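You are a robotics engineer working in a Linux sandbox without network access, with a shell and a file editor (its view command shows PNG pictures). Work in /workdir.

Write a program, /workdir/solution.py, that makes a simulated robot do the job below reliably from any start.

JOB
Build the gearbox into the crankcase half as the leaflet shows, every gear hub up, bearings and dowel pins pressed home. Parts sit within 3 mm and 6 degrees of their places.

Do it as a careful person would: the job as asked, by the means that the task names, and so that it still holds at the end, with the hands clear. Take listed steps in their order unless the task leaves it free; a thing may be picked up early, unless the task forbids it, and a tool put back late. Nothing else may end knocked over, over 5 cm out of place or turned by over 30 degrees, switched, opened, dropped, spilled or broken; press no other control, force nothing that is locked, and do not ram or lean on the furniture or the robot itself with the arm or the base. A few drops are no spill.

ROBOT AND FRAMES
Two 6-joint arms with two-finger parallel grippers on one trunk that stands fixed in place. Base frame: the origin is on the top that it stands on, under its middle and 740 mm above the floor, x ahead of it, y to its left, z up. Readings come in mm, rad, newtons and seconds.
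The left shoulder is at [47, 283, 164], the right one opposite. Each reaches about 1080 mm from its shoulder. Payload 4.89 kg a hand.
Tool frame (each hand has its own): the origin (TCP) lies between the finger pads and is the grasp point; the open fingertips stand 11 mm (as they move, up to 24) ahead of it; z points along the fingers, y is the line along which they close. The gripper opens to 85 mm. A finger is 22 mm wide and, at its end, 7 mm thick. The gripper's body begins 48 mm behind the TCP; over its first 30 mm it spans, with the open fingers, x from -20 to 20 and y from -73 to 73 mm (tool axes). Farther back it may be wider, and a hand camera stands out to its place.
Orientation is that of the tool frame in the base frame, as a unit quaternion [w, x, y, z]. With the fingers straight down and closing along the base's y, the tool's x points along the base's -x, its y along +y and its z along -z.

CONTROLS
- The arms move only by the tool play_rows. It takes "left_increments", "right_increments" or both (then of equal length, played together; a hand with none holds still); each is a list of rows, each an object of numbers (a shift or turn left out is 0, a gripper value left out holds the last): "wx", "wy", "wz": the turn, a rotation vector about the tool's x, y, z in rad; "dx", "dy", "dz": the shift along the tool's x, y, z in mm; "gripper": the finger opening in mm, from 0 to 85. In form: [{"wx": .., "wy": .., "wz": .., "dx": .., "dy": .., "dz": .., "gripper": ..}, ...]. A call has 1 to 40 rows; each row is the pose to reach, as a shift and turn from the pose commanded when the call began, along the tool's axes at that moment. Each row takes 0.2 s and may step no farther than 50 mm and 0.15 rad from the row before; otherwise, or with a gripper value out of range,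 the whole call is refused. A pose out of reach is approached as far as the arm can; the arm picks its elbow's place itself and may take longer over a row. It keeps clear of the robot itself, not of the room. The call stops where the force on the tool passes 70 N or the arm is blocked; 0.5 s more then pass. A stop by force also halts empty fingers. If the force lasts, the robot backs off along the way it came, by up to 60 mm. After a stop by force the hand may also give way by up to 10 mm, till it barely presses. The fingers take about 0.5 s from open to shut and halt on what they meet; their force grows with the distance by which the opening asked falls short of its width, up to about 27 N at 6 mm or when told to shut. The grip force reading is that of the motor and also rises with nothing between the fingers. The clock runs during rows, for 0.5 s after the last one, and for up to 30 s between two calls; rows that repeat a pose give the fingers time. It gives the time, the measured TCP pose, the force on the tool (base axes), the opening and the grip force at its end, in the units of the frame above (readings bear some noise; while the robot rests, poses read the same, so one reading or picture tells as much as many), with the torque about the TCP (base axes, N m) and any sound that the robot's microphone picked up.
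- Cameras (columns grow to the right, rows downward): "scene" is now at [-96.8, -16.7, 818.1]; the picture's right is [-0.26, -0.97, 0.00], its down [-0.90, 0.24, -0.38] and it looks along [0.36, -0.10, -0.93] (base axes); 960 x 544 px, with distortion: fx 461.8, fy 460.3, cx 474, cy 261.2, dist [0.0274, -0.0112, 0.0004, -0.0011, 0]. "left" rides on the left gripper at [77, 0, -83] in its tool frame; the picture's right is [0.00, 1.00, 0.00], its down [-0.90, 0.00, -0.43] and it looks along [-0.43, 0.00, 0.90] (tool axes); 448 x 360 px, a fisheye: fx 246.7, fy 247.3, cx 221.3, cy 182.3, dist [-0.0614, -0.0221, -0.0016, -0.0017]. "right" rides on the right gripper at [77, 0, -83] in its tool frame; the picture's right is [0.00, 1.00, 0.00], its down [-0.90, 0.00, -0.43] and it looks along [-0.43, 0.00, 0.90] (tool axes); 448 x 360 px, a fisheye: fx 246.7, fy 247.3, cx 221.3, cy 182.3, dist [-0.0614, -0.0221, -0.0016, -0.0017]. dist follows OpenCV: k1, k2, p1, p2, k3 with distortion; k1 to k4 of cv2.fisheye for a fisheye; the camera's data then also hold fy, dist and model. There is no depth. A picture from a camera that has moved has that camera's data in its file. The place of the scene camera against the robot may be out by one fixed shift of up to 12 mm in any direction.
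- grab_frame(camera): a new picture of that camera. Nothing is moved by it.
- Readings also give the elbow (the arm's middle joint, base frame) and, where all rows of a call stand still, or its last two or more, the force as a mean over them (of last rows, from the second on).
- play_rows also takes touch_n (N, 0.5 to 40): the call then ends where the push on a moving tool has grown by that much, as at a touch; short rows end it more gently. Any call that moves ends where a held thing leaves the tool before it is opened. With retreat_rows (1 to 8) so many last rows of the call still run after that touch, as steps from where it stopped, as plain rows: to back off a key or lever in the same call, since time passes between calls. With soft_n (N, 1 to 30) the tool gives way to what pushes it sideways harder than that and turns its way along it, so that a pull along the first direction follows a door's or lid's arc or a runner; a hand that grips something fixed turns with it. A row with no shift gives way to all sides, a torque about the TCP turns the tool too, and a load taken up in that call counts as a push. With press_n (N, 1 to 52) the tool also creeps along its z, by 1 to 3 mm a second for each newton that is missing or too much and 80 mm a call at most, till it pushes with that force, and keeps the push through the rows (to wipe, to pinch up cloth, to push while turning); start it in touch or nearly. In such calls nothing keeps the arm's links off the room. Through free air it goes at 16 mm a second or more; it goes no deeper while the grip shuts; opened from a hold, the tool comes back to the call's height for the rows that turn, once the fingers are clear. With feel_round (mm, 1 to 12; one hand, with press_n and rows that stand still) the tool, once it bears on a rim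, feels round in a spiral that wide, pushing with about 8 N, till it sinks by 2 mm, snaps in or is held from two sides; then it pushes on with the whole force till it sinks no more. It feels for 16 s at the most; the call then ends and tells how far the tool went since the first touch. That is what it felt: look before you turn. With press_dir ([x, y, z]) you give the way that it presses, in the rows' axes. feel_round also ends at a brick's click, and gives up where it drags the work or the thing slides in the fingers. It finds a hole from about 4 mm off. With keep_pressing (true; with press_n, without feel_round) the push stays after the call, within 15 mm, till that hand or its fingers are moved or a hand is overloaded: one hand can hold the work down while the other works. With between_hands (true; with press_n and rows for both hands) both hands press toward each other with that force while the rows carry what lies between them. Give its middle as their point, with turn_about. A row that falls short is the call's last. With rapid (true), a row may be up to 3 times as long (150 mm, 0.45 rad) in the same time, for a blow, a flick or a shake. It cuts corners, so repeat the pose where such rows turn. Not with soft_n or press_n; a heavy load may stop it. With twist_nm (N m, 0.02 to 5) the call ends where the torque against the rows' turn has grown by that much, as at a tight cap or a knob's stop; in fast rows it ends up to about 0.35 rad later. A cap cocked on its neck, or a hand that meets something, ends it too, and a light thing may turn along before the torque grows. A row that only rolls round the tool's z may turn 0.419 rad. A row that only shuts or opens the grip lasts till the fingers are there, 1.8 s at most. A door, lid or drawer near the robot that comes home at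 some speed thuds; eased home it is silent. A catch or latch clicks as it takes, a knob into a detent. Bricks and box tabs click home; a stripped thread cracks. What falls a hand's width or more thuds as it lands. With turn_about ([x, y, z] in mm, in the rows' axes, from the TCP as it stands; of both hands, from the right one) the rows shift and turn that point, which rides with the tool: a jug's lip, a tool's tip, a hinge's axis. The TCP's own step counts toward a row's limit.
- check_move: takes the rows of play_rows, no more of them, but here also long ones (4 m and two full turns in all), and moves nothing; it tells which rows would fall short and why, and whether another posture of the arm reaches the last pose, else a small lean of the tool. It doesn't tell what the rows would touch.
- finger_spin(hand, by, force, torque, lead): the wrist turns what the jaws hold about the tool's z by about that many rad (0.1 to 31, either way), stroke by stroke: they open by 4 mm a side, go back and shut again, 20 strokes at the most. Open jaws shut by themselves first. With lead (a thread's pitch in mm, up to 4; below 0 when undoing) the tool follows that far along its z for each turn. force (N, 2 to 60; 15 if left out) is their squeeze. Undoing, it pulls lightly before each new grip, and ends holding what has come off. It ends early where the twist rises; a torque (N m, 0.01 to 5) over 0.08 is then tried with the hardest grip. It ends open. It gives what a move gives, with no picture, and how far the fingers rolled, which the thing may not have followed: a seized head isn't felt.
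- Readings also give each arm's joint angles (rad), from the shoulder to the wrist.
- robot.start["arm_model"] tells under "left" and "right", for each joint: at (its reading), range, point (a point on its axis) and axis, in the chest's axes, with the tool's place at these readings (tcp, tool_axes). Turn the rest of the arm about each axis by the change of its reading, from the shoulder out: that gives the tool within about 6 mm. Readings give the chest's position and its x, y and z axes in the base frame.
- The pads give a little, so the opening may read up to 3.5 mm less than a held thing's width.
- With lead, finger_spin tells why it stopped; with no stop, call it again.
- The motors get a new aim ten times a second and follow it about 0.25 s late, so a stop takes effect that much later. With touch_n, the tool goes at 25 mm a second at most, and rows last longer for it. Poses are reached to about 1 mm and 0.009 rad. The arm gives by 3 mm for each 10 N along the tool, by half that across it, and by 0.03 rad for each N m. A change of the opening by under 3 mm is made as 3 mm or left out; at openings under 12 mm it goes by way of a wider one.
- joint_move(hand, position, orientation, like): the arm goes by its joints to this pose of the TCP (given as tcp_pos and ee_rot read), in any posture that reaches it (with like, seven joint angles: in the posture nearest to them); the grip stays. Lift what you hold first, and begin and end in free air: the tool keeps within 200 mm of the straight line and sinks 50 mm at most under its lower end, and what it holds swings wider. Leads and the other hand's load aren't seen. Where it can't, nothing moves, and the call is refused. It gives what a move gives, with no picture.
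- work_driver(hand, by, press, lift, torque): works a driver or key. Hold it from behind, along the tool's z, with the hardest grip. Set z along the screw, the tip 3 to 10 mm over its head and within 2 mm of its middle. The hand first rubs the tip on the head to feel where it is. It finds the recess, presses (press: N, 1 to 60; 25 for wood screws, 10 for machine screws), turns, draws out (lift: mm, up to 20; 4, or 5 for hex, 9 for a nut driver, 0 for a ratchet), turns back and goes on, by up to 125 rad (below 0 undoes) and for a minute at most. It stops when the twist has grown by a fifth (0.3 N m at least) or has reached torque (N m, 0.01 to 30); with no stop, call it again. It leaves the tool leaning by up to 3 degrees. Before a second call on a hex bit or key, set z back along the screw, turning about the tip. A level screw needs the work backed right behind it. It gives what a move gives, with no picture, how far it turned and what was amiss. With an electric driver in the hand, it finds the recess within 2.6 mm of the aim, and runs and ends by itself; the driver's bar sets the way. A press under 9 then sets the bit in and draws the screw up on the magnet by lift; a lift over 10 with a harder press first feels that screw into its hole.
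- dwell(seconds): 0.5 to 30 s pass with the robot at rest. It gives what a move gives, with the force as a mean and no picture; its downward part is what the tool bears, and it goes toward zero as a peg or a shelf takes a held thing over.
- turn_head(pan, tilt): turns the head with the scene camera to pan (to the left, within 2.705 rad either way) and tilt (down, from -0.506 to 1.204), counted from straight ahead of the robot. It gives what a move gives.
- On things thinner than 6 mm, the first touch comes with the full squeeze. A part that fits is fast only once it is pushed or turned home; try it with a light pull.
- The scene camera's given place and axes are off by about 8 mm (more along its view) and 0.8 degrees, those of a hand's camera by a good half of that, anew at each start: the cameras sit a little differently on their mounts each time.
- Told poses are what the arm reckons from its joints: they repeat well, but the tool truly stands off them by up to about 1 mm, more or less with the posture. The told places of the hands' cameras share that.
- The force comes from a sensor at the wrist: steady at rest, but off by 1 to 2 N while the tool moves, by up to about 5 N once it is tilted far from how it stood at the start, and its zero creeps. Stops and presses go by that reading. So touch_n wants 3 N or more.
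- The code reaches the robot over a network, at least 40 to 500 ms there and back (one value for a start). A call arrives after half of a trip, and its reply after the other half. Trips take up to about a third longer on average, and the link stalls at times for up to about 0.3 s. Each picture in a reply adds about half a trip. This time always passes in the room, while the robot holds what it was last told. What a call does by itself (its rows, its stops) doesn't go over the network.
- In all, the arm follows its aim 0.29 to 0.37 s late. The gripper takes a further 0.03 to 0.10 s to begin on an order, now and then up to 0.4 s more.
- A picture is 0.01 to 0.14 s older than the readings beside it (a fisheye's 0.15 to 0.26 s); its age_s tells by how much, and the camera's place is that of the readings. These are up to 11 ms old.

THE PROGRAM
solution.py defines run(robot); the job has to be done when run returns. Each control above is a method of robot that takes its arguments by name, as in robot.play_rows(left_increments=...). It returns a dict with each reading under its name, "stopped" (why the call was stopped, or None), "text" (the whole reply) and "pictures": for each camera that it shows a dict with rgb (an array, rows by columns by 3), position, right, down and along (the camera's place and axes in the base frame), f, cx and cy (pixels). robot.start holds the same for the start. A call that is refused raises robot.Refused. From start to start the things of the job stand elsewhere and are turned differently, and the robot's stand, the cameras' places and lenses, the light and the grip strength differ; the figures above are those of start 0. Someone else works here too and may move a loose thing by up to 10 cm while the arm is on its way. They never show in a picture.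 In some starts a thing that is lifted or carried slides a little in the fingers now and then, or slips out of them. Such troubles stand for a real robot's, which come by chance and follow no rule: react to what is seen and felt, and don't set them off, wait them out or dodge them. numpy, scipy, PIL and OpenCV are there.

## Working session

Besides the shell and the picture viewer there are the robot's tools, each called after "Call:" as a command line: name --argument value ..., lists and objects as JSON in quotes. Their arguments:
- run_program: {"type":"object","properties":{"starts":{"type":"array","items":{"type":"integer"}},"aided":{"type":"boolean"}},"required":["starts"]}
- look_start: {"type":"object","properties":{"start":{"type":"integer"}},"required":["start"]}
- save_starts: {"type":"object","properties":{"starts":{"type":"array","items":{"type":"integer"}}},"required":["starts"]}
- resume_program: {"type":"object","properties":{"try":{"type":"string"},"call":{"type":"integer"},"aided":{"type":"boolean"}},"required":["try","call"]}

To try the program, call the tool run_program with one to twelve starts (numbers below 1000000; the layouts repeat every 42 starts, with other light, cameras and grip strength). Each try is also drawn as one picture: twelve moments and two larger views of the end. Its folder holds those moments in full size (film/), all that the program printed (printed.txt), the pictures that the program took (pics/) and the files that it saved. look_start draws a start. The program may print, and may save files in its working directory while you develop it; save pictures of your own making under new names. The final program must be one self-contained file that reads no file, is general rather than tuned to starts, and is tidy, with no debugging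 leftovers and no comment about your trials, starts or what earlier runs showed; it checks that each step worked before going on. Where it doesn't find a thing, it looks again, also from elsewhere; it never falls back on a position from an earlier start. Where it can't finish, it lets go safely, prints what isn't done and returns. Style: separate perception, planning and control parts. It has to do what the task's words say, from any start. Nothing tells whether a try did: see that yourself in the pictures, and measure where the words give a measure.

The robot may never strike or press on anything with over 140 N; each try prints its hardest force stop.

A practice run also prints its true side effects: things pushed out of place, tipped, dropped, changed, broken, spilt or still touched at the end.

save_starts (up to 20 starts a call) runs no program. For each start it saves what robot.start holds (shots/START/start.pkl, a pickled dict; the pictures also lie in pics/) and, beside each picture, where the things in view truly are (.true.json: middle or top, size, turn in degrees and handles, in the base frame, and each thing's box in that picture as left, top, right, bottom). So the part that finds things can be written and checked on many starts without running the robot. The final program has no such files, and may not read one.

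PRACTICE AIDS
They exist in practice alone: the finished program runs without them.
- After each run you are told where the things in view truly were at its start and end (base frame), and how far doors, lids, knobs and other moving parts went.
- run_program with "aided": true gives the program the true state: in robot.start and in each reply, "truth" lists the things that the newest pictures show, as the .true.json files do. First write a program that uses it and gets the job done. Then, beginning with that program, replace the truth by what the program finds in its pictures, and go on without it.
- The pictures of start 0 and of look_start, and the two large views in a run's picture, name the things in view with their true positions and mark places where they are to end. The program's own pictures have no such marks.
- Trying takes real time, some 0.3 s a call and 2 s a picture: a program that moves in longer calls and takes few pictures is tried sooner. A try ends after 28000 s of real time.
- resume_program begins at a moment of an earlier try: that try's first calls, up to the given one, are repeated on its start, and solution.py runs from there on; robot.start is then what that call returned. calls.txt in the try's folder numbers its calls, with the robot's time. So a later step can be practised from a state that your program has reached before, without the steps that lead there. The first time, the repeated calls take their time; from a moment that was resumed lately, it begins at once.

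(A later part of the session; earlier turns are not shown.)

View /workdir/v/b.png

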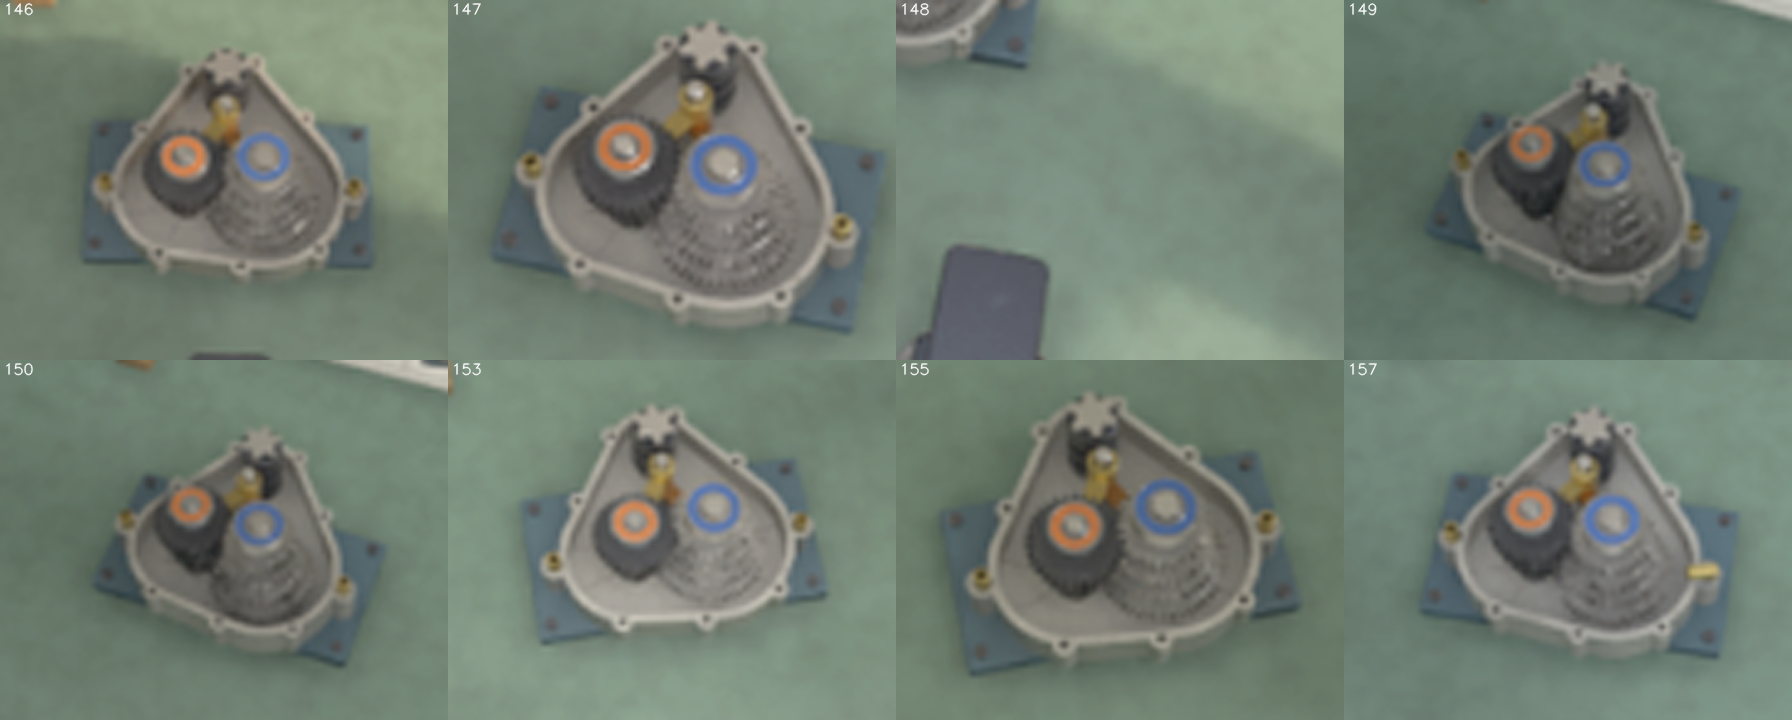

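View /workdir/v/a.png

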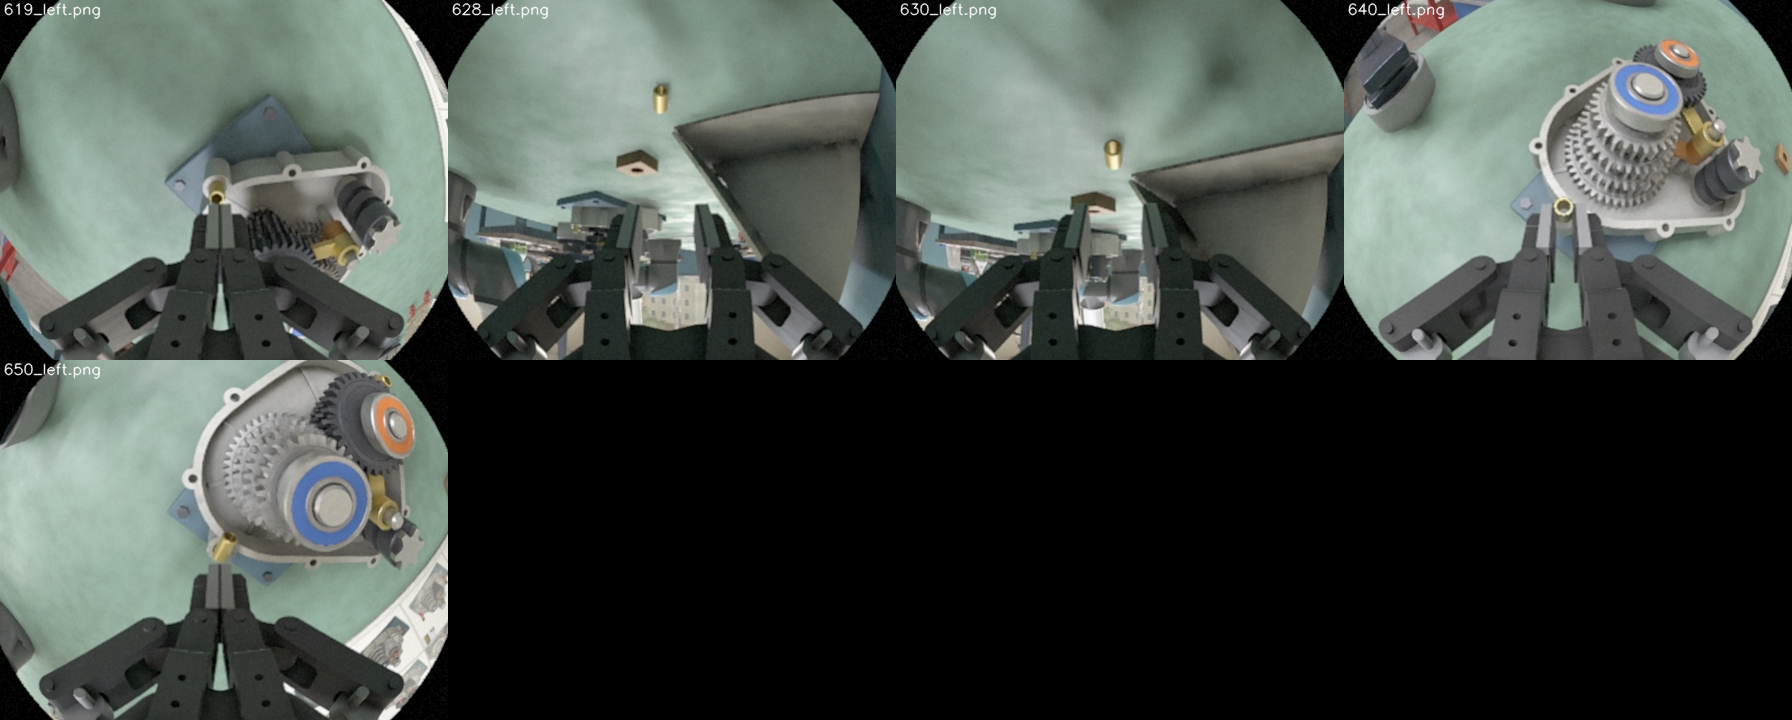

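```bash
cd /workdir && ls && wc -l src/*.py && cat src/h_job.py
```

```text
__pycache__
a1.py
a10.py
a11.py
a12.py
a13.py
a14.py
a15.py
a16.py
a2.py
a3.py
a4.py
a5.py
a6.py
a7.py
a8.py
a9.py
b1.py
b2.py
b3.py
b4.py
ba.pkl
ba.py
build.py
cases.pkl
cases_old.pkl
chk.py
crops.py
data.py
dev.py
dev2.py
devrun.py
drops.py
e1.py
e2.py
e3.py
ed.py
endview.py
f1.txt
f2.txt
k1.py
k2.py
k3.py
k3_0.pkl
k3_18.pkl
k4.py
k4_0.pkl
k4_1.pkl
k4_18.pkl
k4_2.pkl
k5.py
k6.py
k7.py
k8.py
keep_v1.py
keep_v2.py
kin0.py
kk.sh
lay.py
lg.sh
lint.py
m1.py
m2.py
m3.py
m4.py
m5.py
mon.txt
mont.py
o1.txt
o2.txt
old_thread.py
pics
pics.py
runs
shots
sol.py
solution.py
src
src_v016
src_v029
src_v031
src_v035
start0
t1.py
t10.py
t11.py
t12.py
t13.py
t14.py
t15.py
t16.py
t17.py
t2.py
t3.py
t4.py
t5.py
t6.py
t7.py
t8.py
t9.py
tr.py
u1.py
u2.py
u3.py
u4.py
u5.py
u6.py
v
x1.py
x2.py
x3.py
x4.py
x5.py
   378 src/a_base.py
   322 src/b_robot.py
   218 src/c_picture.py
   289 src/d_parts.py
   146 src/e_fallen.py
   515 src/f_plan.py
   229 src/g_control.py
   505 src/h_job.py
  2602 total


# ======================================================================================
# The job
# ======================================================================================

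class Job:
    """Ties seeing, planning and moving together, step by step of the leaflet."""

    def __init__(self, robot):
        self.robot = robot
        self.arms = {hand: Arm(robot, hand) for hand in HANDS}
        self.cases = {}         # the crankcase's pose as each arm reckons it
        self.resting = None     # a pose in which the held part can be put on the table
        self.lost = []          # (kind, last place) of parts that may have fallen over
        self.room = self.planner = None

    # ---- getting about

    def go_to(self, hand, posture, grip=None):
        """Bring an arm to a posture, by another route if it is blocked."""
        arm, idle = self.arms[hand], self.arms[other(hand)].posture
        if travel_between(arm.posture, posture) < 0.5:
            return grip is None or arm.set_grip(grip)
        for _ in range(3):
            route = self.planner.route(hand, arm.posture, posture, idle, max(arm.width, grip or 0), arm.held)
            with suppress(Blocked):
                return arm.follow(route, grip)
            self.planner.shunned.append((hand, arm.blocked))
            if travel_between(arm.blocked, posture) < 30:
                break
        raise NoWay(f"the {hand} arm does not get there")

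    def travel(self, hand, tool, grip=None, also=()):
        """Bring a hand to a pose, with the other arm parked where it lets it pass that and the further poses."""
        arm, idler = self.arms[hand], self.arms[other(hand)]
        for retreat in (False, True):
            if retreat:
                self.park(hand)
            for idle in self.planner.idle_postures(hand, [tool, *also], idler.posture, arm.held and arm.posture):
                with suppress(NoWay):
                    self.go_to(other(hand), idle)
                    return self.go_to(hand, posture_of(hand, tool), grip)
        raise NoWay(f"the {hand} arm has no way there")

    def withdraw(self, arm):
        """Rise till the hand is free."""
        lift, slant = self.planner.way_up(arm.hand, arm.aim, arm.width, arm.held)
        if lift > 1:
            with suppress(Blocked):
                arm.rise(lift, slant)

    def park(self, hand):
        swing = self.arms[hand].posture[0]
        for posture in sorted(self.planner.parked[hand], key=lambda posture: abs(posture[0] - swing)):
            with suppress(NoWay):
                return self.go_to(hand, posture)

    # ---- looking

    def picture(self, camera):
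        """A new picture with the robot's own parts marked out."""
        picture = Picture(self.robot.grab_frame(camera=camera)["pictures"][camera])
        if camera in HANDS:
            picture.correct(self.arms[camera].mount)
        margin = 8 if camera in HANDS else 22
        for hand, arm in self.arms.items():
            centres, radii = Body(hand, posture_of(hand, arm.pose)).balls(1, 7 if hand == camera else 13)
            picture.hide(centres, radii + margin)
            if hand == camera:
                picture.hide(*finger_balls(arm.pose, arm.width))
        centres, radii = mast_balls()
        picture.hide(centres, radii + margin - 8)
        return picture

    def overview(self):
        """A picture from the head, with the arms out of the way, lined up with the crankcase."""
        for hand in HANDS:
            self.park(hand)
        picture, case = self.picture("scene"), self.room.case
        score, seen = find_rim(picture, case.p, 40, [case.yaw], 1.0)
        if score > RIM_MATCH:
            picture.pose = picture.pose.moved(case.p - seen.p)
        return picture

    def find_case(self):
        """Find the crankcase and the leaflet from the head, turning it as far as is needed."""
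        for arm in self.arms.values():
            arm.follow(straight([arm.posture, FOLDED]))
        for camera, pan in [("scene", pan) for pan in (None, 0.0, 0.8, -0.8)] + [(hand, None) for hand in HANDS]:
            if pan is not None:
                self.robot.turn_head(pan=pan, tilt=1.1)
            score, case = find_rim(self.picture(camera), (250, 50), (200, 480), np.arange(-21, 22, 3) * DEG, 2.0)
            if score > RIM_MATCH:
                break
        else:
            raise Trouble("the crankcase is not to be seen")
        self.room = Room(case)
        self.robot.turn_head(pan=float(np.arctan2(case.p[1], case.p[0] + 300)), tilt=1.15)
        self.planner = Planner(self.room)
        picture = self.overview()
        score, leaflet = find_leaflet(picture, self.room)
        if score > 0.35:
            self.room.leaflet_from_case, self.room.leaflet_half = case.inverse() @ leaflet, LEAFLET_HALF + 10

    def calibrate_hand(self, hand):
        """Look at the crankcase from all round, to learn the hand camera's error. Returns the pictures."""
        pictures = []
        for count in (5, 4):
            for tool in self.planner.views_round(hand, self.room.case.apply(CASE_MIDDLE), count):
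                with suppress(Trouble):
                    self.travel(hand, tool)
                    pictures.append(self.picture(hand))
            try:
                self.arms[hand].mount, self.cases[hand] = calibrate(pictures, self.room.case)
            except Trouble:
                continue
            self.room.case = self.cases[hand]
            self.planner.hands.append(hand)
            return [picture.correct(self.arms[hand].mount) for picture in pictures]
        return []

    def expected(self):
        """The kinds of all parts that should be lying on the table."""
        return [step.kind for step in LEAFLET if step not in self.room.built] + [BLOCK]

    def survey(self, pictures, kinds, near=None):
        """Look over the table till there is no doubt where parts of these kinds lie, or nothing is left to look at."""
        room = self.room
        grid = room.table_grid(20.0)
        points = grid.points()
        promise = np.exp(-norm(points - (room.case.p if near is None else near)) / 250)     # of a look at each cell
        promise *= room.on_table(points) & (norm(points - room.case.p) > 90) & (room.leaflet_distance(points) > 0)
        for _ in range(20):
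            room.loose = take_stock(pictures, room, self.expected())
            for picture in pictures:
                promise[open_table(picture, room, grid, 1.6)] *= 0.02
            targets = [part.middle for part in room.loose if part.kind in kinds and not part.sure and part.pixel > 1.2
                       and promise.flat[np.argmin(norm(points - part.middle))] > 0]
            if any(kinds.count(kind) > sum(part.kind is kind for part in room.loose) for kind in kinds):
                targets.append(points.reshape(-1, 3)[np.argmax(blur(promise, 3) * (promise > 0))])
            if not targets:
                return
            promise[norm((points - targets[0])[..., :2]) < 45] = 0
            pictures = self.look_at(at_height(targets[0], 0))

    def look_at(self, target):
        """A close picture of a spot on the table, as a list that is empty if no hand gets there."""
        postures = {hand: arm.posture for hand, arm in self.arms.items()}
        for hand, tool in self.planner.views_of_table(target, postures)[:9:3]:
            with suppress(Trouble):
                self.travel(hand, tool, 85.0)
                return [self.picture(hand)]
        return []

    def examine(self, kind, spot):
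        """A part of this kind near a spot, any way up, as views from all round show it; or None."""
        for _ in range(2):
            hand, tools = self.planner.inspection(at_height(spot, 20))
            pictures = []
            for tool in tools:
                with suppress(Trouble):
                    self.travel(hand, tool, 85.0)
                    pictures.append(self.picture(hand))
            part = locate(pictures, self.room, kind, at_height(spot, 20)) if len(pictures) > 1 else None
            if part is None or part.score < 0.33:
                return None
            if norm((part.middle - spot)[:2]) < 60:
                break
            spot = part.middle
        return part

    def leads(self, kind, near):
        """Spots where a lost part may be, one after the other."""
        room = self.room
        yield near
        picture = self.overview()
        strays = sorted(stray_patches(picture, room, kind), key=lambda spot: norm(spot - near))
        yield from strays[:2]
        yield room.case.apply(CASE_MIDDLE)
        known = [part for part in room.loose if part.kind is kind]
        self.survey([picture], [kind] * (len(known) + 1), near)
        seen = [part for part in room.loose if part.kind is kind and all(overlap(part, each) < 0 for each in known)]
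        room.loose = [part for part in room.loose if part not in seen]
        yield from [part.middle for part in seen] + strays[2:5]

    def recover(self, kind, near):
        """Look for a lost part till it is plainly seen; else make do with the likeliest match."""
        found, spots = [], []
        for spot in self.leads(kind, near):
            if all(norm((spot - earlier)[:2]) > 50 for earlier in spots):
                spots.append(spot)
                found += filter(None, [self.examine(kind, spot)])
                if found and found[-1].score > 0.55:
                    break
        if found:
            self.room.loose.append(settled(self.room, max(found, key=lambda part: part.score)))

    def prepare(self):
        self.find_case()
        pictures = []
        for hand in HANDS:
            pictures += self.calibrate_hand(hand)
            self.park(hand)
        if not self.planner.hands:
            raise Trouble("neither hand's camera gets a good view of the crankcase")
        self.survey(pictures + [self.overview()], [step.kind for step in LEAFLET])

    # ---- taking a part

    def home_in(self, arm, part, grasp, slant):
        """Come down over a part, looking at it and at its neighbours. Returns the grasp as the part truly lies."""
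        room, kind = self.room, part.kind
        way = [hover(grasp, lift, slant) for lift in np.linspace(LOOK_LIFTS[0], 0, 5)]
        self.travel(arm.hand, way[0], opening_for(part), also=way)
        for lift, reach in zip(LOOK_LIFTS, (22.0, 8.0)):
            if lift < LOOK_LIFTS[0]:
                arm.line(hover(grasp, lift, slant), 15.0)
            picture = self.picture(arm.hand)
            found = recognise(picture, part, reach)
            room.loose.remove(part)
            if found is None:
                room.loose = take_stock([picture], room, self.expected())
                raise Elsewhere(f"the {kind.name} is not where it was")
            turn = wrap(found.yaw - part.yaw) if kind.jaws or part.lying else 0.0
            alike = found.lying == part.lying and abs(turn) < 25 * DEG
            grasp = Pose(found.middle, rot(2, turn)) @ grasp.moved(-part.middle)
            part.pose, part.score, part.pixel = found.pose, found.score, found.pixel
            room.loose = take_stock([picture], room, self.expected(), [part])
            arm_gap, hand_gap = self.planner.grasp_gaps(arm.hand, part, grasp[None], slant)
            if not alike or arm_gap < -10 or hand_gap < 0.3:
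                raise Elsewhere(f"the {kind.name} lies otherwise than thought")
        arm.settle(hover(grasp, LOOK_LIFTS[-1], slant))
        return grasp

    def take(self, part, move):
        """Pick a part up. Where the fingertips come close to its face or to the table, they feel for it first."""
        arm, kind = self.arms[move.hand], part.kind
        grasp, error = self.home_in(arm, part, move.grasp, move.slant), 0.0
        arm.tare()
        free = arm.shift(grasp.p + 4 * UP - hover(grasp, LOOK_LIFTS[-1], move.slant).p, 5.0, touch_n=4)
        if not free and arm.pose.p[2] > grasp.p[2] + 5.2:
            raise Misjudged(f"the fingers met something beside the {kind.name}")
        if kind.taken_by_hub or kind is DOWEL and part.lying:
            gap = TABLE_GAP if kind is DOWEL else 0.5
            arm.shift(-8 * UP, 1.5, None if kind is DOWEL else kind.grip + 4, touch_n=3)
            error = arm.pose.p[2] + gap - grasp.p[2]
            arm.shift((gap + 0.1 + max(arm.push[2], 0) * GIVE[2]) * UP)
        else:
            arm.shift(-4 * UP, 1.5, touch_n=3)
        if arm.pose.p[2] > grasp.p[2] + 2.5:
            raise Misjudged(f"the fingers met something beside the {kind.name}")
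        arm.set_grip(0)
        askew = 10.0 if kind is DOWEL and part.lying and move.goal.R[2, 2] < 0.5 else 0.0   # no harm if only shifted
        if not -2.5 < arm.width - kind.grip < 2.5 + askew:
            arm.set_grip(min(max(opening_for(part), arm.width + 6), 85.0))
            raise Misjudged(f"the grip on the {kind.name} is not right")
        self.room.loose.remove(part)
        arm.held = held_as(part, arm.pose.moved(-error * UP))
        self.resting = arm.pose.moved(-error * UP) @ arm.held.pose
        with suppress(Blocked):
            arm.rise(CARRY_FLOOR, move.slant)

    def pinch(self, part, move):
        """Pick a fallen part up as it lies."""
        arm, (width, opening) = self.arms[move.hand], move.widths
        high = self.room.safe_height(move.grasp.p) - lowest(hand_and_load(move.grasp, opening))
        way = [hover(move.grasp, lift, move.slant) for lift in np.r_[np.arange(high, 14, -5), np.arange(12, -1, -2)]]
        self.travel(arm.hand, way[0], opening, also=way[::5])
        arm.settle(way[0])
        arm.tare()
        arm.play([pose.moved(arm.aim.p - way[0].p) for pose in way], touch_n=4)
        if arm.pose.p[2] > move.grasp.p[2] + 4:
            raise Misjudged(f"the fingers met something beside the {part.kind.name}")
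        arm.set_grip(0)
        if abs(arm.width + 1 - width) > 4:
            arm.set_grip(opening)
            raise Misjudged(f"the grip on the {part.kind.name} is not right")
        self.room.loose.remove(part)
        arm.held, self.resting = replace(move.held, pose=arm.pose.inverse() @ part.pose), move.goal
        with suppress(Blocked):
            arm.rise(CARRY_FLOOR, move.slant)
        self.withdraw(arm)

    def set_down(self, arm, goal):
        """Put the held part on the table at this pose."""
        held = arm.held
        tool = goal @ held.pose.inverse()
        self.travel(arm.hand, tool.moved(CARRY_FLOOR * UP), also=[tool])
        arm.tare()
        if arm.line(tool.moved(5 * UP), 5.0, touch_n=4):
            arm.shift((-10 if held.askew else -7) * UP, 1.0, touch_n=3)
        arm.lean(0)
        arm.let_go(14 if held.askew else 10)
        if held.askew:      # it may lean on the hand, and comes to rest as that draws back
            self.lost.append((held.kind, Part(held.kind, goal).middle))
            with suppress(Blocked):
                arm.shift(-45 * arm.aim.R[:, 2], 4.0)
        else:
            self.room.loose.append(Part(held.kind, goal, 0.7, 1.0))
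        self.withdraw(arm)

    def put_back(self, arm):
        """Put the held part on a free spot, the way up that it was taken; failing that, straight down."""
        part = Part(arm.held.kind, self.resting)
        for spot in self.planner.open_spots(part) + [at_height(part.middle, 0)]:
            for goal in self.planner.set_downs(arm.hand, part, arm.held, self.resting, spot, arm.width + 10)[:2]:
                with suppress(NoWay, Blocked):
                    return self.set_down(arm, goal)
                self.withdraw(arm)
        arm.tare()
        arm.shift((arm.held.kind.radius - arm.pose.p[2]) * UP, 3.0, touch_n=3)
        arm.let_go(10)
        self.lost.append((part.kind, arm.pose.p))
        self.withdraw(arm)

    # ---- fitting a part

    def carry_over(self, step, move):
        """Bring the held part over its place. One that goes into a hole is lined up there by a look at the rim."""
        arm, kind, case = self.arms[move.hand], step.kind, self.cases[move.hand]
        tool_at = lambda z: Pose(case.apply(at_height(step.place, z)), move.goal.R) @ arm.held.pose.inverse()
        self.travel(arm.hand, tool_at((RIM_Z if kind is DOWEL else SHAFT_TOP) + 12), also=[tool_at(move.goal.p[2])])
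        arm.tare()
        if step.entry < SHAFT_TOP and not arm.line(tool_at(step.entry + 5), 5.0, touch_n=6):
            arm.shift(6 * UP)
        if not kind.bore:
            case = refit_case(self.picture(arm.hand), case)
            arm.settle(tool_at(arm.foot))
        arm.tare()

    def lower(self, step, arm, end):
        """Work the held part down from its entry till its foot is at this height, and let it go."""
        kind = step.kind
        through = {"gear": SHOULDER - 10, "dowel": step.entry - 4.5}.get(kind.family, step.entry - 7)
        caught = step.entry - 3 if kind.family == "bearing" else through       # a cocked bearing is pressed straight
        if arm.foot > through and not arm.thread(through) and arm.foot > caught:
            raise Trouble(f"the {kind.name} does not go into its place")
        if kind.jaws:
            if not arm.swing_home(step.seat):
                raise Trouble(f"the {kind.name}'s jaws do not pass the hub")
        elif not arm.sink(end - (end < step.seat + 1), 8, 5.0 if kind.family == "gear" else 2.0):
            arm.lean(12)
        arm.lean(0)
        arm.let_go(8)

    def over_top(self, step, arm, hand, tool, width):
        """Bring a hand over this pose on a fitted part, given the arm that was there last."""
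        if hand == arm.hand and norm((arm.aim.p - tool.p)[:2]) < 10 and norm(to_rotvec(arm.aim.R.T @ tool.R)) < 0.05:
            arm.line(Pose(at_height(arm.aim.p, max(tool.p[2] + 20, arm.aim.p[2])), arm.aim.R), 15.0)
            return arm.set_grip(width)
        self.withdraw(arm)
        self.travel(hand, tool.moved((self.room.safe_height(tool.p) + 4 - step.top) * UP), width, [tool])
        arm = self.arms[hand]
        case = refit_case(self.picture(hand), self.cases[hand])
        arm.settle(Pose(at_height(case.apply(at_height(step.place, 0)), arm.pose.p[2]), tool.R))

    def reach_top(self, step, arm):
        """Set a hand's fingertips on top of a part in its place. Returns that arm."""
        width = 2 * step.kind.bore + (6 if step.pressed else 4) if step.kind.bore else 0.0
        choices = self.planner.presses(step, width, arm.hand, arm.aim)
        for hand, tool in choices[:3] + choices[3::6]:
            try:
                self.over_top(step, arm, hand, tool, width)
                arm = self.arms[hand]
                arm.tare()
                if arm.shift((tool.p[2] + 4 - arm.aim.p[2]) * UP, 5.0, touch_n=4):
                    arm.shift(-11 * UP, 1.5, touch_n=4)
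                return arm
            except (NoWay, Blocked):
                self.clear_hands()
        raise Stuck(f"no hand gets at the {step.kind.name} in its place")

    def is_home(self, step, arm):
        """Feel whether a part sits in its place, pressing it home if need be. Returns False if it is not there."""
        allowed = 1.0 if step.kind.jaws else 2.2
        for force in (42, 55, 55):
            arm = self.reach_top(step, arm)
            snaps, proud = arm.snaps, arm.tips - step.top
            if proud < -4.5:
                return False
            if step.pressed or proud > allowed and not step.kind.jaws:
                arm.press(force if step.pressed else 20)
                proud = arm.tips - step.top
            if (arm.snaps > snaps or proud < 0.4 and force > 42) if step.pressed else proud < allowed:
                return True
            if step.kind.jaws or step.kind.taken_by_hub:
                self.rework(step, arm, proud)
        raise Stuck(f"the {step.kind.name} does not go home")

    def rework(self, step, arm, proud):
        """Take hold again of a gear or fork that stands proud on its shaft, and work it down once more."""
        kind = step.kind
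        arm.shift(8 * UP, 5.0)
        arm.set_grip(kind.grip + 8)
        arm.tare()
        arm.shift((step.seat + proud + kind.grip_z + 1 - arm.tips) * UP, 2.0, touch_n=3)
        arm.set_grip(0)
        if abs(arm.width - kind.grip) > 2.5:
            return arm.set_grip(kind.grip + 8)
        arm.held = Part(kind, arm.pose.inverse() @ self.room.seat(step, step.seat + proud))
        arm.shift(2 * UP)
        arm.tare()
        try:
            self.lower(step, arm, max(step.seat, 37.0))
        except Trouble:
            arm.held = None
            arm.set_grip(kind.grip + 8)

    def fit(self, step, move):
        arm = self.arms[move.hand]
        try:
            self.carry_over(step, move)
            self.lower(step, arm, move.goal.p[2])
        except Slipped:
            if norm((arm.pose @ move.held.pose).p[:2] - move.goal.p[:2]) > 15:
                raise
            arm.set_grip(step.kind.grip + 8)
        if not self.is_home(step, arm):
            raise Slipped(step.kind, move.goal.p)
        self.room.built.append(step)

    # ---- the steps

    def choose(self, step, failed, near):
        """A part for this step and the best move with it that has not failed yet."""
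        while self.lost:
            self.recover(*self.lost.pop())
        parts = lambda: [part for part in self.room.loose if part.kind is step.kind]
        for look in ("none", "survey", "search"):
            if look == "survey":
                self.survey([self.overview()], [step.kind], near)
            if look == "search" and len(parts()) < self.expected().count(step.kind):
                self.recover(step.kind, near)
            choices = [(part, move) for part in parts() if (move := self.planner.best_move(part, step, failed))]
            if choices:
                return min(choices, key=lambda choice: choice[1].cost)
        raise Trouble(f"the {step.kind.name} is {'out of reach' if parts() else 'not to be found'}")

    def clear_hands(self):
        """Get both hands up, and empty."""
        for arm in self.arms.values():
            try:
                self.withdraw(arm)
                if arm.held:
                    self.put_back(arm)
            except Slipped as slip:
                self.lost.append(slip.lost)
                self.withdraw(arm)

    def take_note(self, trouble, part, move, failed):
        """Learn what there is to learn from a move that went wrong."""
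        room = self.room
        if isinstance(trouble, Slipped):
            self.lost.append(trouble.lost)
        elif not isinstance(trouble, Elsewhere) or part not in room.loose:
            failed.append(move)
            room.doubted += [part] * (not part.sure)
            room.loose = [each for each in room.loose if believed(room, each)]
        if isinstance(trouble, Misjudged):
            room.loose = [each for each in room.loose if each is not part]
            self.lost.append((part.kind, part.middle))

    def do_step(self, step):
        failed, near, self.room.doubted = [], self.room.case.p, []
        for _ in range(20):
            part, move = self.choose(step, failed, near)
            near, self.planner.shunned = part.middle, []
            try:
                (self.pinch if move.widths else self.take)(part, move)
                if move.fits:
                    self.fit(step, move)
                    return self.clear_hands()
                self.set_down(self.arms[move.hand], move.goal)
                failed = [each for each in failed if not each.fits]     # the part has a new chance where it now lies
            except Stuck:
                raise
            except Trouble as trouble:
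                print(f"{trouble}; trying again")
                self.take_note(trouble, part, move, failed)
                self.clear_hands()
        raise Trouble(f"the {step.kind.name} could not be fitted")

    def finish(self):
        """Leave the hands empty and clear of the work."""
        if self.planner:
            self.clear_hands()
            for hand in HANDS:
                self.park(hand)


def run(robot):
    job = Job(robot)
    try:
        job.prepare()
        for step in LEAFLET:
            job.do_step(step)
    except Trouble as trouble:
        print(f"Stopped: {trouble}.")
    try:
        job.finish()
    except Trouble as trouble:
        print(f"The hands are not parked: {trouble}.")
    undone = [step.kind.name for step in LEAFLET if not job.room or step not in job.room.built]
    print("Not done: " + ", ".join(undone) if undone else "The gearbox is built.")
```

```bash
cd /workdir && cat src/g_control.py
```

```text
# ======================================================================================
# Control
# ======================================================================================

ROW_KEYS = ("dx", "dy", "dz", "wx", "wy", "wz")
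GIVE = np.array([0.15, 0.15, 0.3])      # mm that the arm bends for each newton, along the tool's axes


def eased(count):
    """Shares of a way, row by row, that start and end gently."""
    speeds = np.minimum(np.arange(1, count + 1), np.arange(count, 0, -1)).clip(0, 3)
    return np.cumsum(speeds) / speeds.sum()


class Arm:
    """One arm: its readings, the pose that it is aiming at, and its moves."""

    def __init__(self, robot, hand):
        self.robot, self.hand = robot, hand
        self.mount = np.zeros(6)        # its camera's error
        self.held = None                # the part in its fingers, in the tool's frame
        self.snaps = 0                  # how often a push fit was heard to go home
        self.blocked = None             # the posture in which it was last stopped on a route
        self.zero = np.zeros(3)
        self.read(robot.start)
        self.aim = self.pose

    def read(self, reply):
        w, x, y, z = reply[f"{self.hand}_ee_rot"]
        self.pose = Pose(np.array(reply[f"{self.hand}_tcp_pos"], float), Rotation.from_quat([x, y, z, w]).as_matrix())
        self.force = np.array(reply[f"{self.hand}_force"], float)
        self.width = reply[f"{self.hand}_width"]
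        self.snaps += "snap" in str(reply.get("heard"))

    @property
    def posture(self):
        return posture_of(self.hand, self.aim)

    @property
    def push(self):
        """The force on the tool since the last tare."""
        return self.force - self.zero

    def tare(self):
        self.zero = self.force

    # ---- moves

    def send(self, poses, grip, options):
        """One call with a row for each pose. Returns why it was stopped, if it was."""
        steps = [self.aim.inverse() @ pose for pose in poses]
        rows = [dict(zip(ROW_KEYS, map(float, np.r_[step.p, to_rotvec(step.R)]))) for step in steps]
        if grip is not None:
            rows[0]["gripper"] = float(grip)
        try:
            reply = self.robot.play_rows(**{f"{self.hand}_increments": rows}, **options)
        except self.robot.Refused as refusal:
            raise Trouble(f"a move of the {self.hand} arm was refused: {refusal}")
        self.read(reply)
        if any("out of reach" in key for key in reply):
            self.aim = self.pose
            raise Blocked(f"the {self.hand} arm fell short")
        return reply["stopped"]

    def play(self, poses, grip=None, **options):
        """Go through these poses, one a row. Returns False if a touch or anything else cut the way short."""
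        poses, restarts = list(poses), 0
        while poses:
            batch = poses[:(len(poses) - 1) % 40 + 1]       # a long way pauses early, not close to its end
            batch = list(takewhile(lambda pose: norm(to_rotvec(self.aim.R.T @ pose.R)) < 2.8, batch))
            stopped = self.send(batch, grip, options)
            done, self.aim = self.where_stopped([self.aim] + batch) if stopped else (len(batch), batch[-1])
            if self.held and self.width < (3 if self.held.askew else self.held.kind.grip - 3):
                kind, self.held = self.held.kind, None
                raise Slipped(kind, self.pose.p)
            poses = poses[done:]
            if stopped:
                # The robot also stops where the fingertips leave a thing that they only rested on.
                if "left the tool" not in stopped or restarts > 2:
                    return False
                poses, restarts = [self.aim.toward(poses[0], 0.5)] + poses, restarts + 1
        return True

    def where_stopped(self, way):
        """How many rows of a way were done, and the aim: on that way, as far beyond the tool as the arm has given."""
        place = self.pose.p - self.pose.R @ (self.pose.R.T @ self.push * GIVE)
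        dense = [(row, a.toward(b, share)) for row, (a, b) in enumerate(zip(way, way[1:]))
                 for share in np.linspace(0, 1, 6)]
        row, nearest = min(dense, key=lambda each: norm(each[1].p - place)
                           + 100 * norm(to_rotvec(each[1].R.T @ self.pose.R)))
        return row, nearest if norm(nearest.p - place) < 2.5 else Pose(place, self.pose.R)

    def line(self, goal, step=30.0, grip=None, **options):
        """Go straight to a pose, by at most so many mm a row."""
        length = max(norm(goal.p - self.aim.p), norm(to_rotvec(self.aim.R.T @ goal.R)) * step / 0.1)
        count = int(length / step) + 1
        shares = np.arange(1, count + 1) / count if step < 6 else eased(count + 2 * (length > 8))
        return self.play([self.aim.toward(goal, share) for share in shares], grip, **options)

    def shift(self, by, step=30.0, grip=None, **options):
        return self.line(self.aim.moved(by), step, grip, **options)

    def rise(self, lift, slant=0.0):
        self.play(hover(self.aim, share * lift, slant) for share in eased(int(lift / 20) + 3))

    def follow(self, legs, grip=None):
        """Go along a route, slowing between its legs. If it is stopped, it goes back a little and raises Blocked."""
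        poses = [self.aim]
        for leg in legs:
            tools = Body(self.hand, leg).tool
            turns = Rotation.from_matrix(np.swapaxes(tools.R[:-1], 1, 2) @ tools.R[1:]).magnitude()
            efforts = np.max([norm(np.diff(tools.p, axis=0)) / 46, turns / 0.14,
                              np.abs(np.diff(joints_of(leg), axis=0)).max(1) / 0.2], axis=0)
            efforts = np.r_[0, np.cumsum(efforts + 1e-9)]
            count = int(efforts[-1] / (0.7 if self.held else 1.0)) + 3
            rows = eased(count) * efforts[-1]
            if self.held and len(legs) > 1 and leg is legs[-1]:     # a load does not linger over the crankcase
                rows = np.linspace(0, efforts[-1], int(efforts[-1]) + 2)[1:]
            tools = Body(self.hand, np.stack([np.interp(rows, efforts, values) for values in leg.T], -1)).tool
            poses += [tools[row] for row in range(len(rows))]
        self.tare()
        with suppress(Blocked):
            if self.play(poses[1:], grip):
                self.aim = self.aim.toward(self.pose, 0.3)      # so that errors in the reckoned aim do not add up
                return
        self.blocked, row = self.posture, self.where_stopped(poses)[0]
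        self.play(poses[row::-1][:3])
        raise Blocked(f"the {self.hand} arm was stopped on its way")

    def settle(self, goal):
        """Bring the measured pose to the goal."""
        for _ in range(2):
            miss = Pose(goal.p - self.pose.p, goal.R @ self.pose.R.T)
            if norm(miss.p) < 0.3 and norm(to_rotvec(miss.R)) < 0.008:
                break
            self.line(Pose(self.aim.p + miss.p, miss.R @ self.aim.R))

    def set_grip(self, width):
        self.play([self.aim] * 2, width)

    def let_go(self, spare):
        self.held = None
        self.set_grip(min(self.width + spare, 85.0))

    # ---- work by touch

    @property
    def foot(self):
        """The height of the held part's foot."""
        return (self.pose @ self.held.pose).p[2]

    @property
    def tips(self):
        """The height of the upright hand's fingertips."""
        return self.pose.p[2] - fingertip(self.width)

    def sink(self, foot, limit, step=2.0):
        """Lower the held part to this height unless it takes more than limit newtons. True if it got there."""
        self.shift((foot - (self.aim @ self.held.pose).p[2]) * UP, step, touch_n=limit)
        return self.foot < foot + 1.5

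    def lean(self, force):
        """Bear down with about this force."""
        self.shift((self.push[2] - force) * GIVE[2] * UP, 1.5)

    def yield_sideways(self, gain):
        self.shift(np.clip(self.push * [gain, gain, 0], -2, 2))

    def tap(self, spot):
        """Lift the held part over a spot and set it down lightly. Returns how far above the spot the tool stops."""
        way = [at_height(self.aim.p, spot[2] + 2.5)] + [spot + z * UP for z in np.arange(2.5, -4, -1.2)]
        self.play([Pose(point, self.aim.R) for point in way], touch_n=4)
        return self.pose.p[2] - spot[2]

    def tap_round(self):
        """Tap in widening rings for a place where the held part sinks deeper, and stay at the deepest."""
        centre = at_height(self.aim.p, self.pose.p[2])
        for ring in (circle(1.4, 6), circle(2.8, 11)):
            rises = []
            for spot in centre + ring:
                rises.append(self.tap(spot))
                if rises[-1] < -0.5:
                    return
            if np.median(rises) > 0.9:
                break
        self.tap(centre)

    def thread(self, foot):
        """Work the held part down to this height, onto a shaft or into a hole. True if it got there."""
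        blocked, tries = [], 0
        while tries < 6 and len(blocked) < 14:
            if self.sink(foot, 10 if tries < 3 else 15):
                if norm(self.push[:2]) > 2:
                    self.yield_sideways(0.17)
                return True
            self.lean(9 if tries < 3 else 14)
            tries = sum(abs(level - self.foot) < 0.6 for level in blocked) + 1
            blocked.append(self.foot)
            if tries % 3 and norm(self.push[:2]) > 1.3:
                self.yield_sideways(0.25)
            else:
                self.tap_round()
        return False

    def swing_home(self, seat):
        """Lower a fork on its rail, and sweep its jaws to and fro on the hub till they slip past it."""
        start = self.aim.R
        self.sink(seat + 10, 8, 5.0)
        for angle in np.r_[0:2, 2:-3:-1, -3:5, 5:-7:-1]:
            if norm(self.push[:2]) > 2:
                self.yield_sideways(0.15)
            self.line(Pose(self.aim.p, rot(2, angle * DEG) @ start), 2.0)
            self.sink(seat, 6, 1.5)
            if self.foot < seat + 3:
                return True
            self.lean(4.0)
        return False

    def press(self, force):
        """Bear down on what lies under the fingertips, till it is with this force or the arm can do no more."""
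        snaps = self.snaps
        with suppress(Blocked):
            for _ in range(6):
                before = self.push[2]
                self.lean(force)
                if self.push[2] > force - 4 or self.snaps > snaps and self.push[2] < before + 2:
                    break
```

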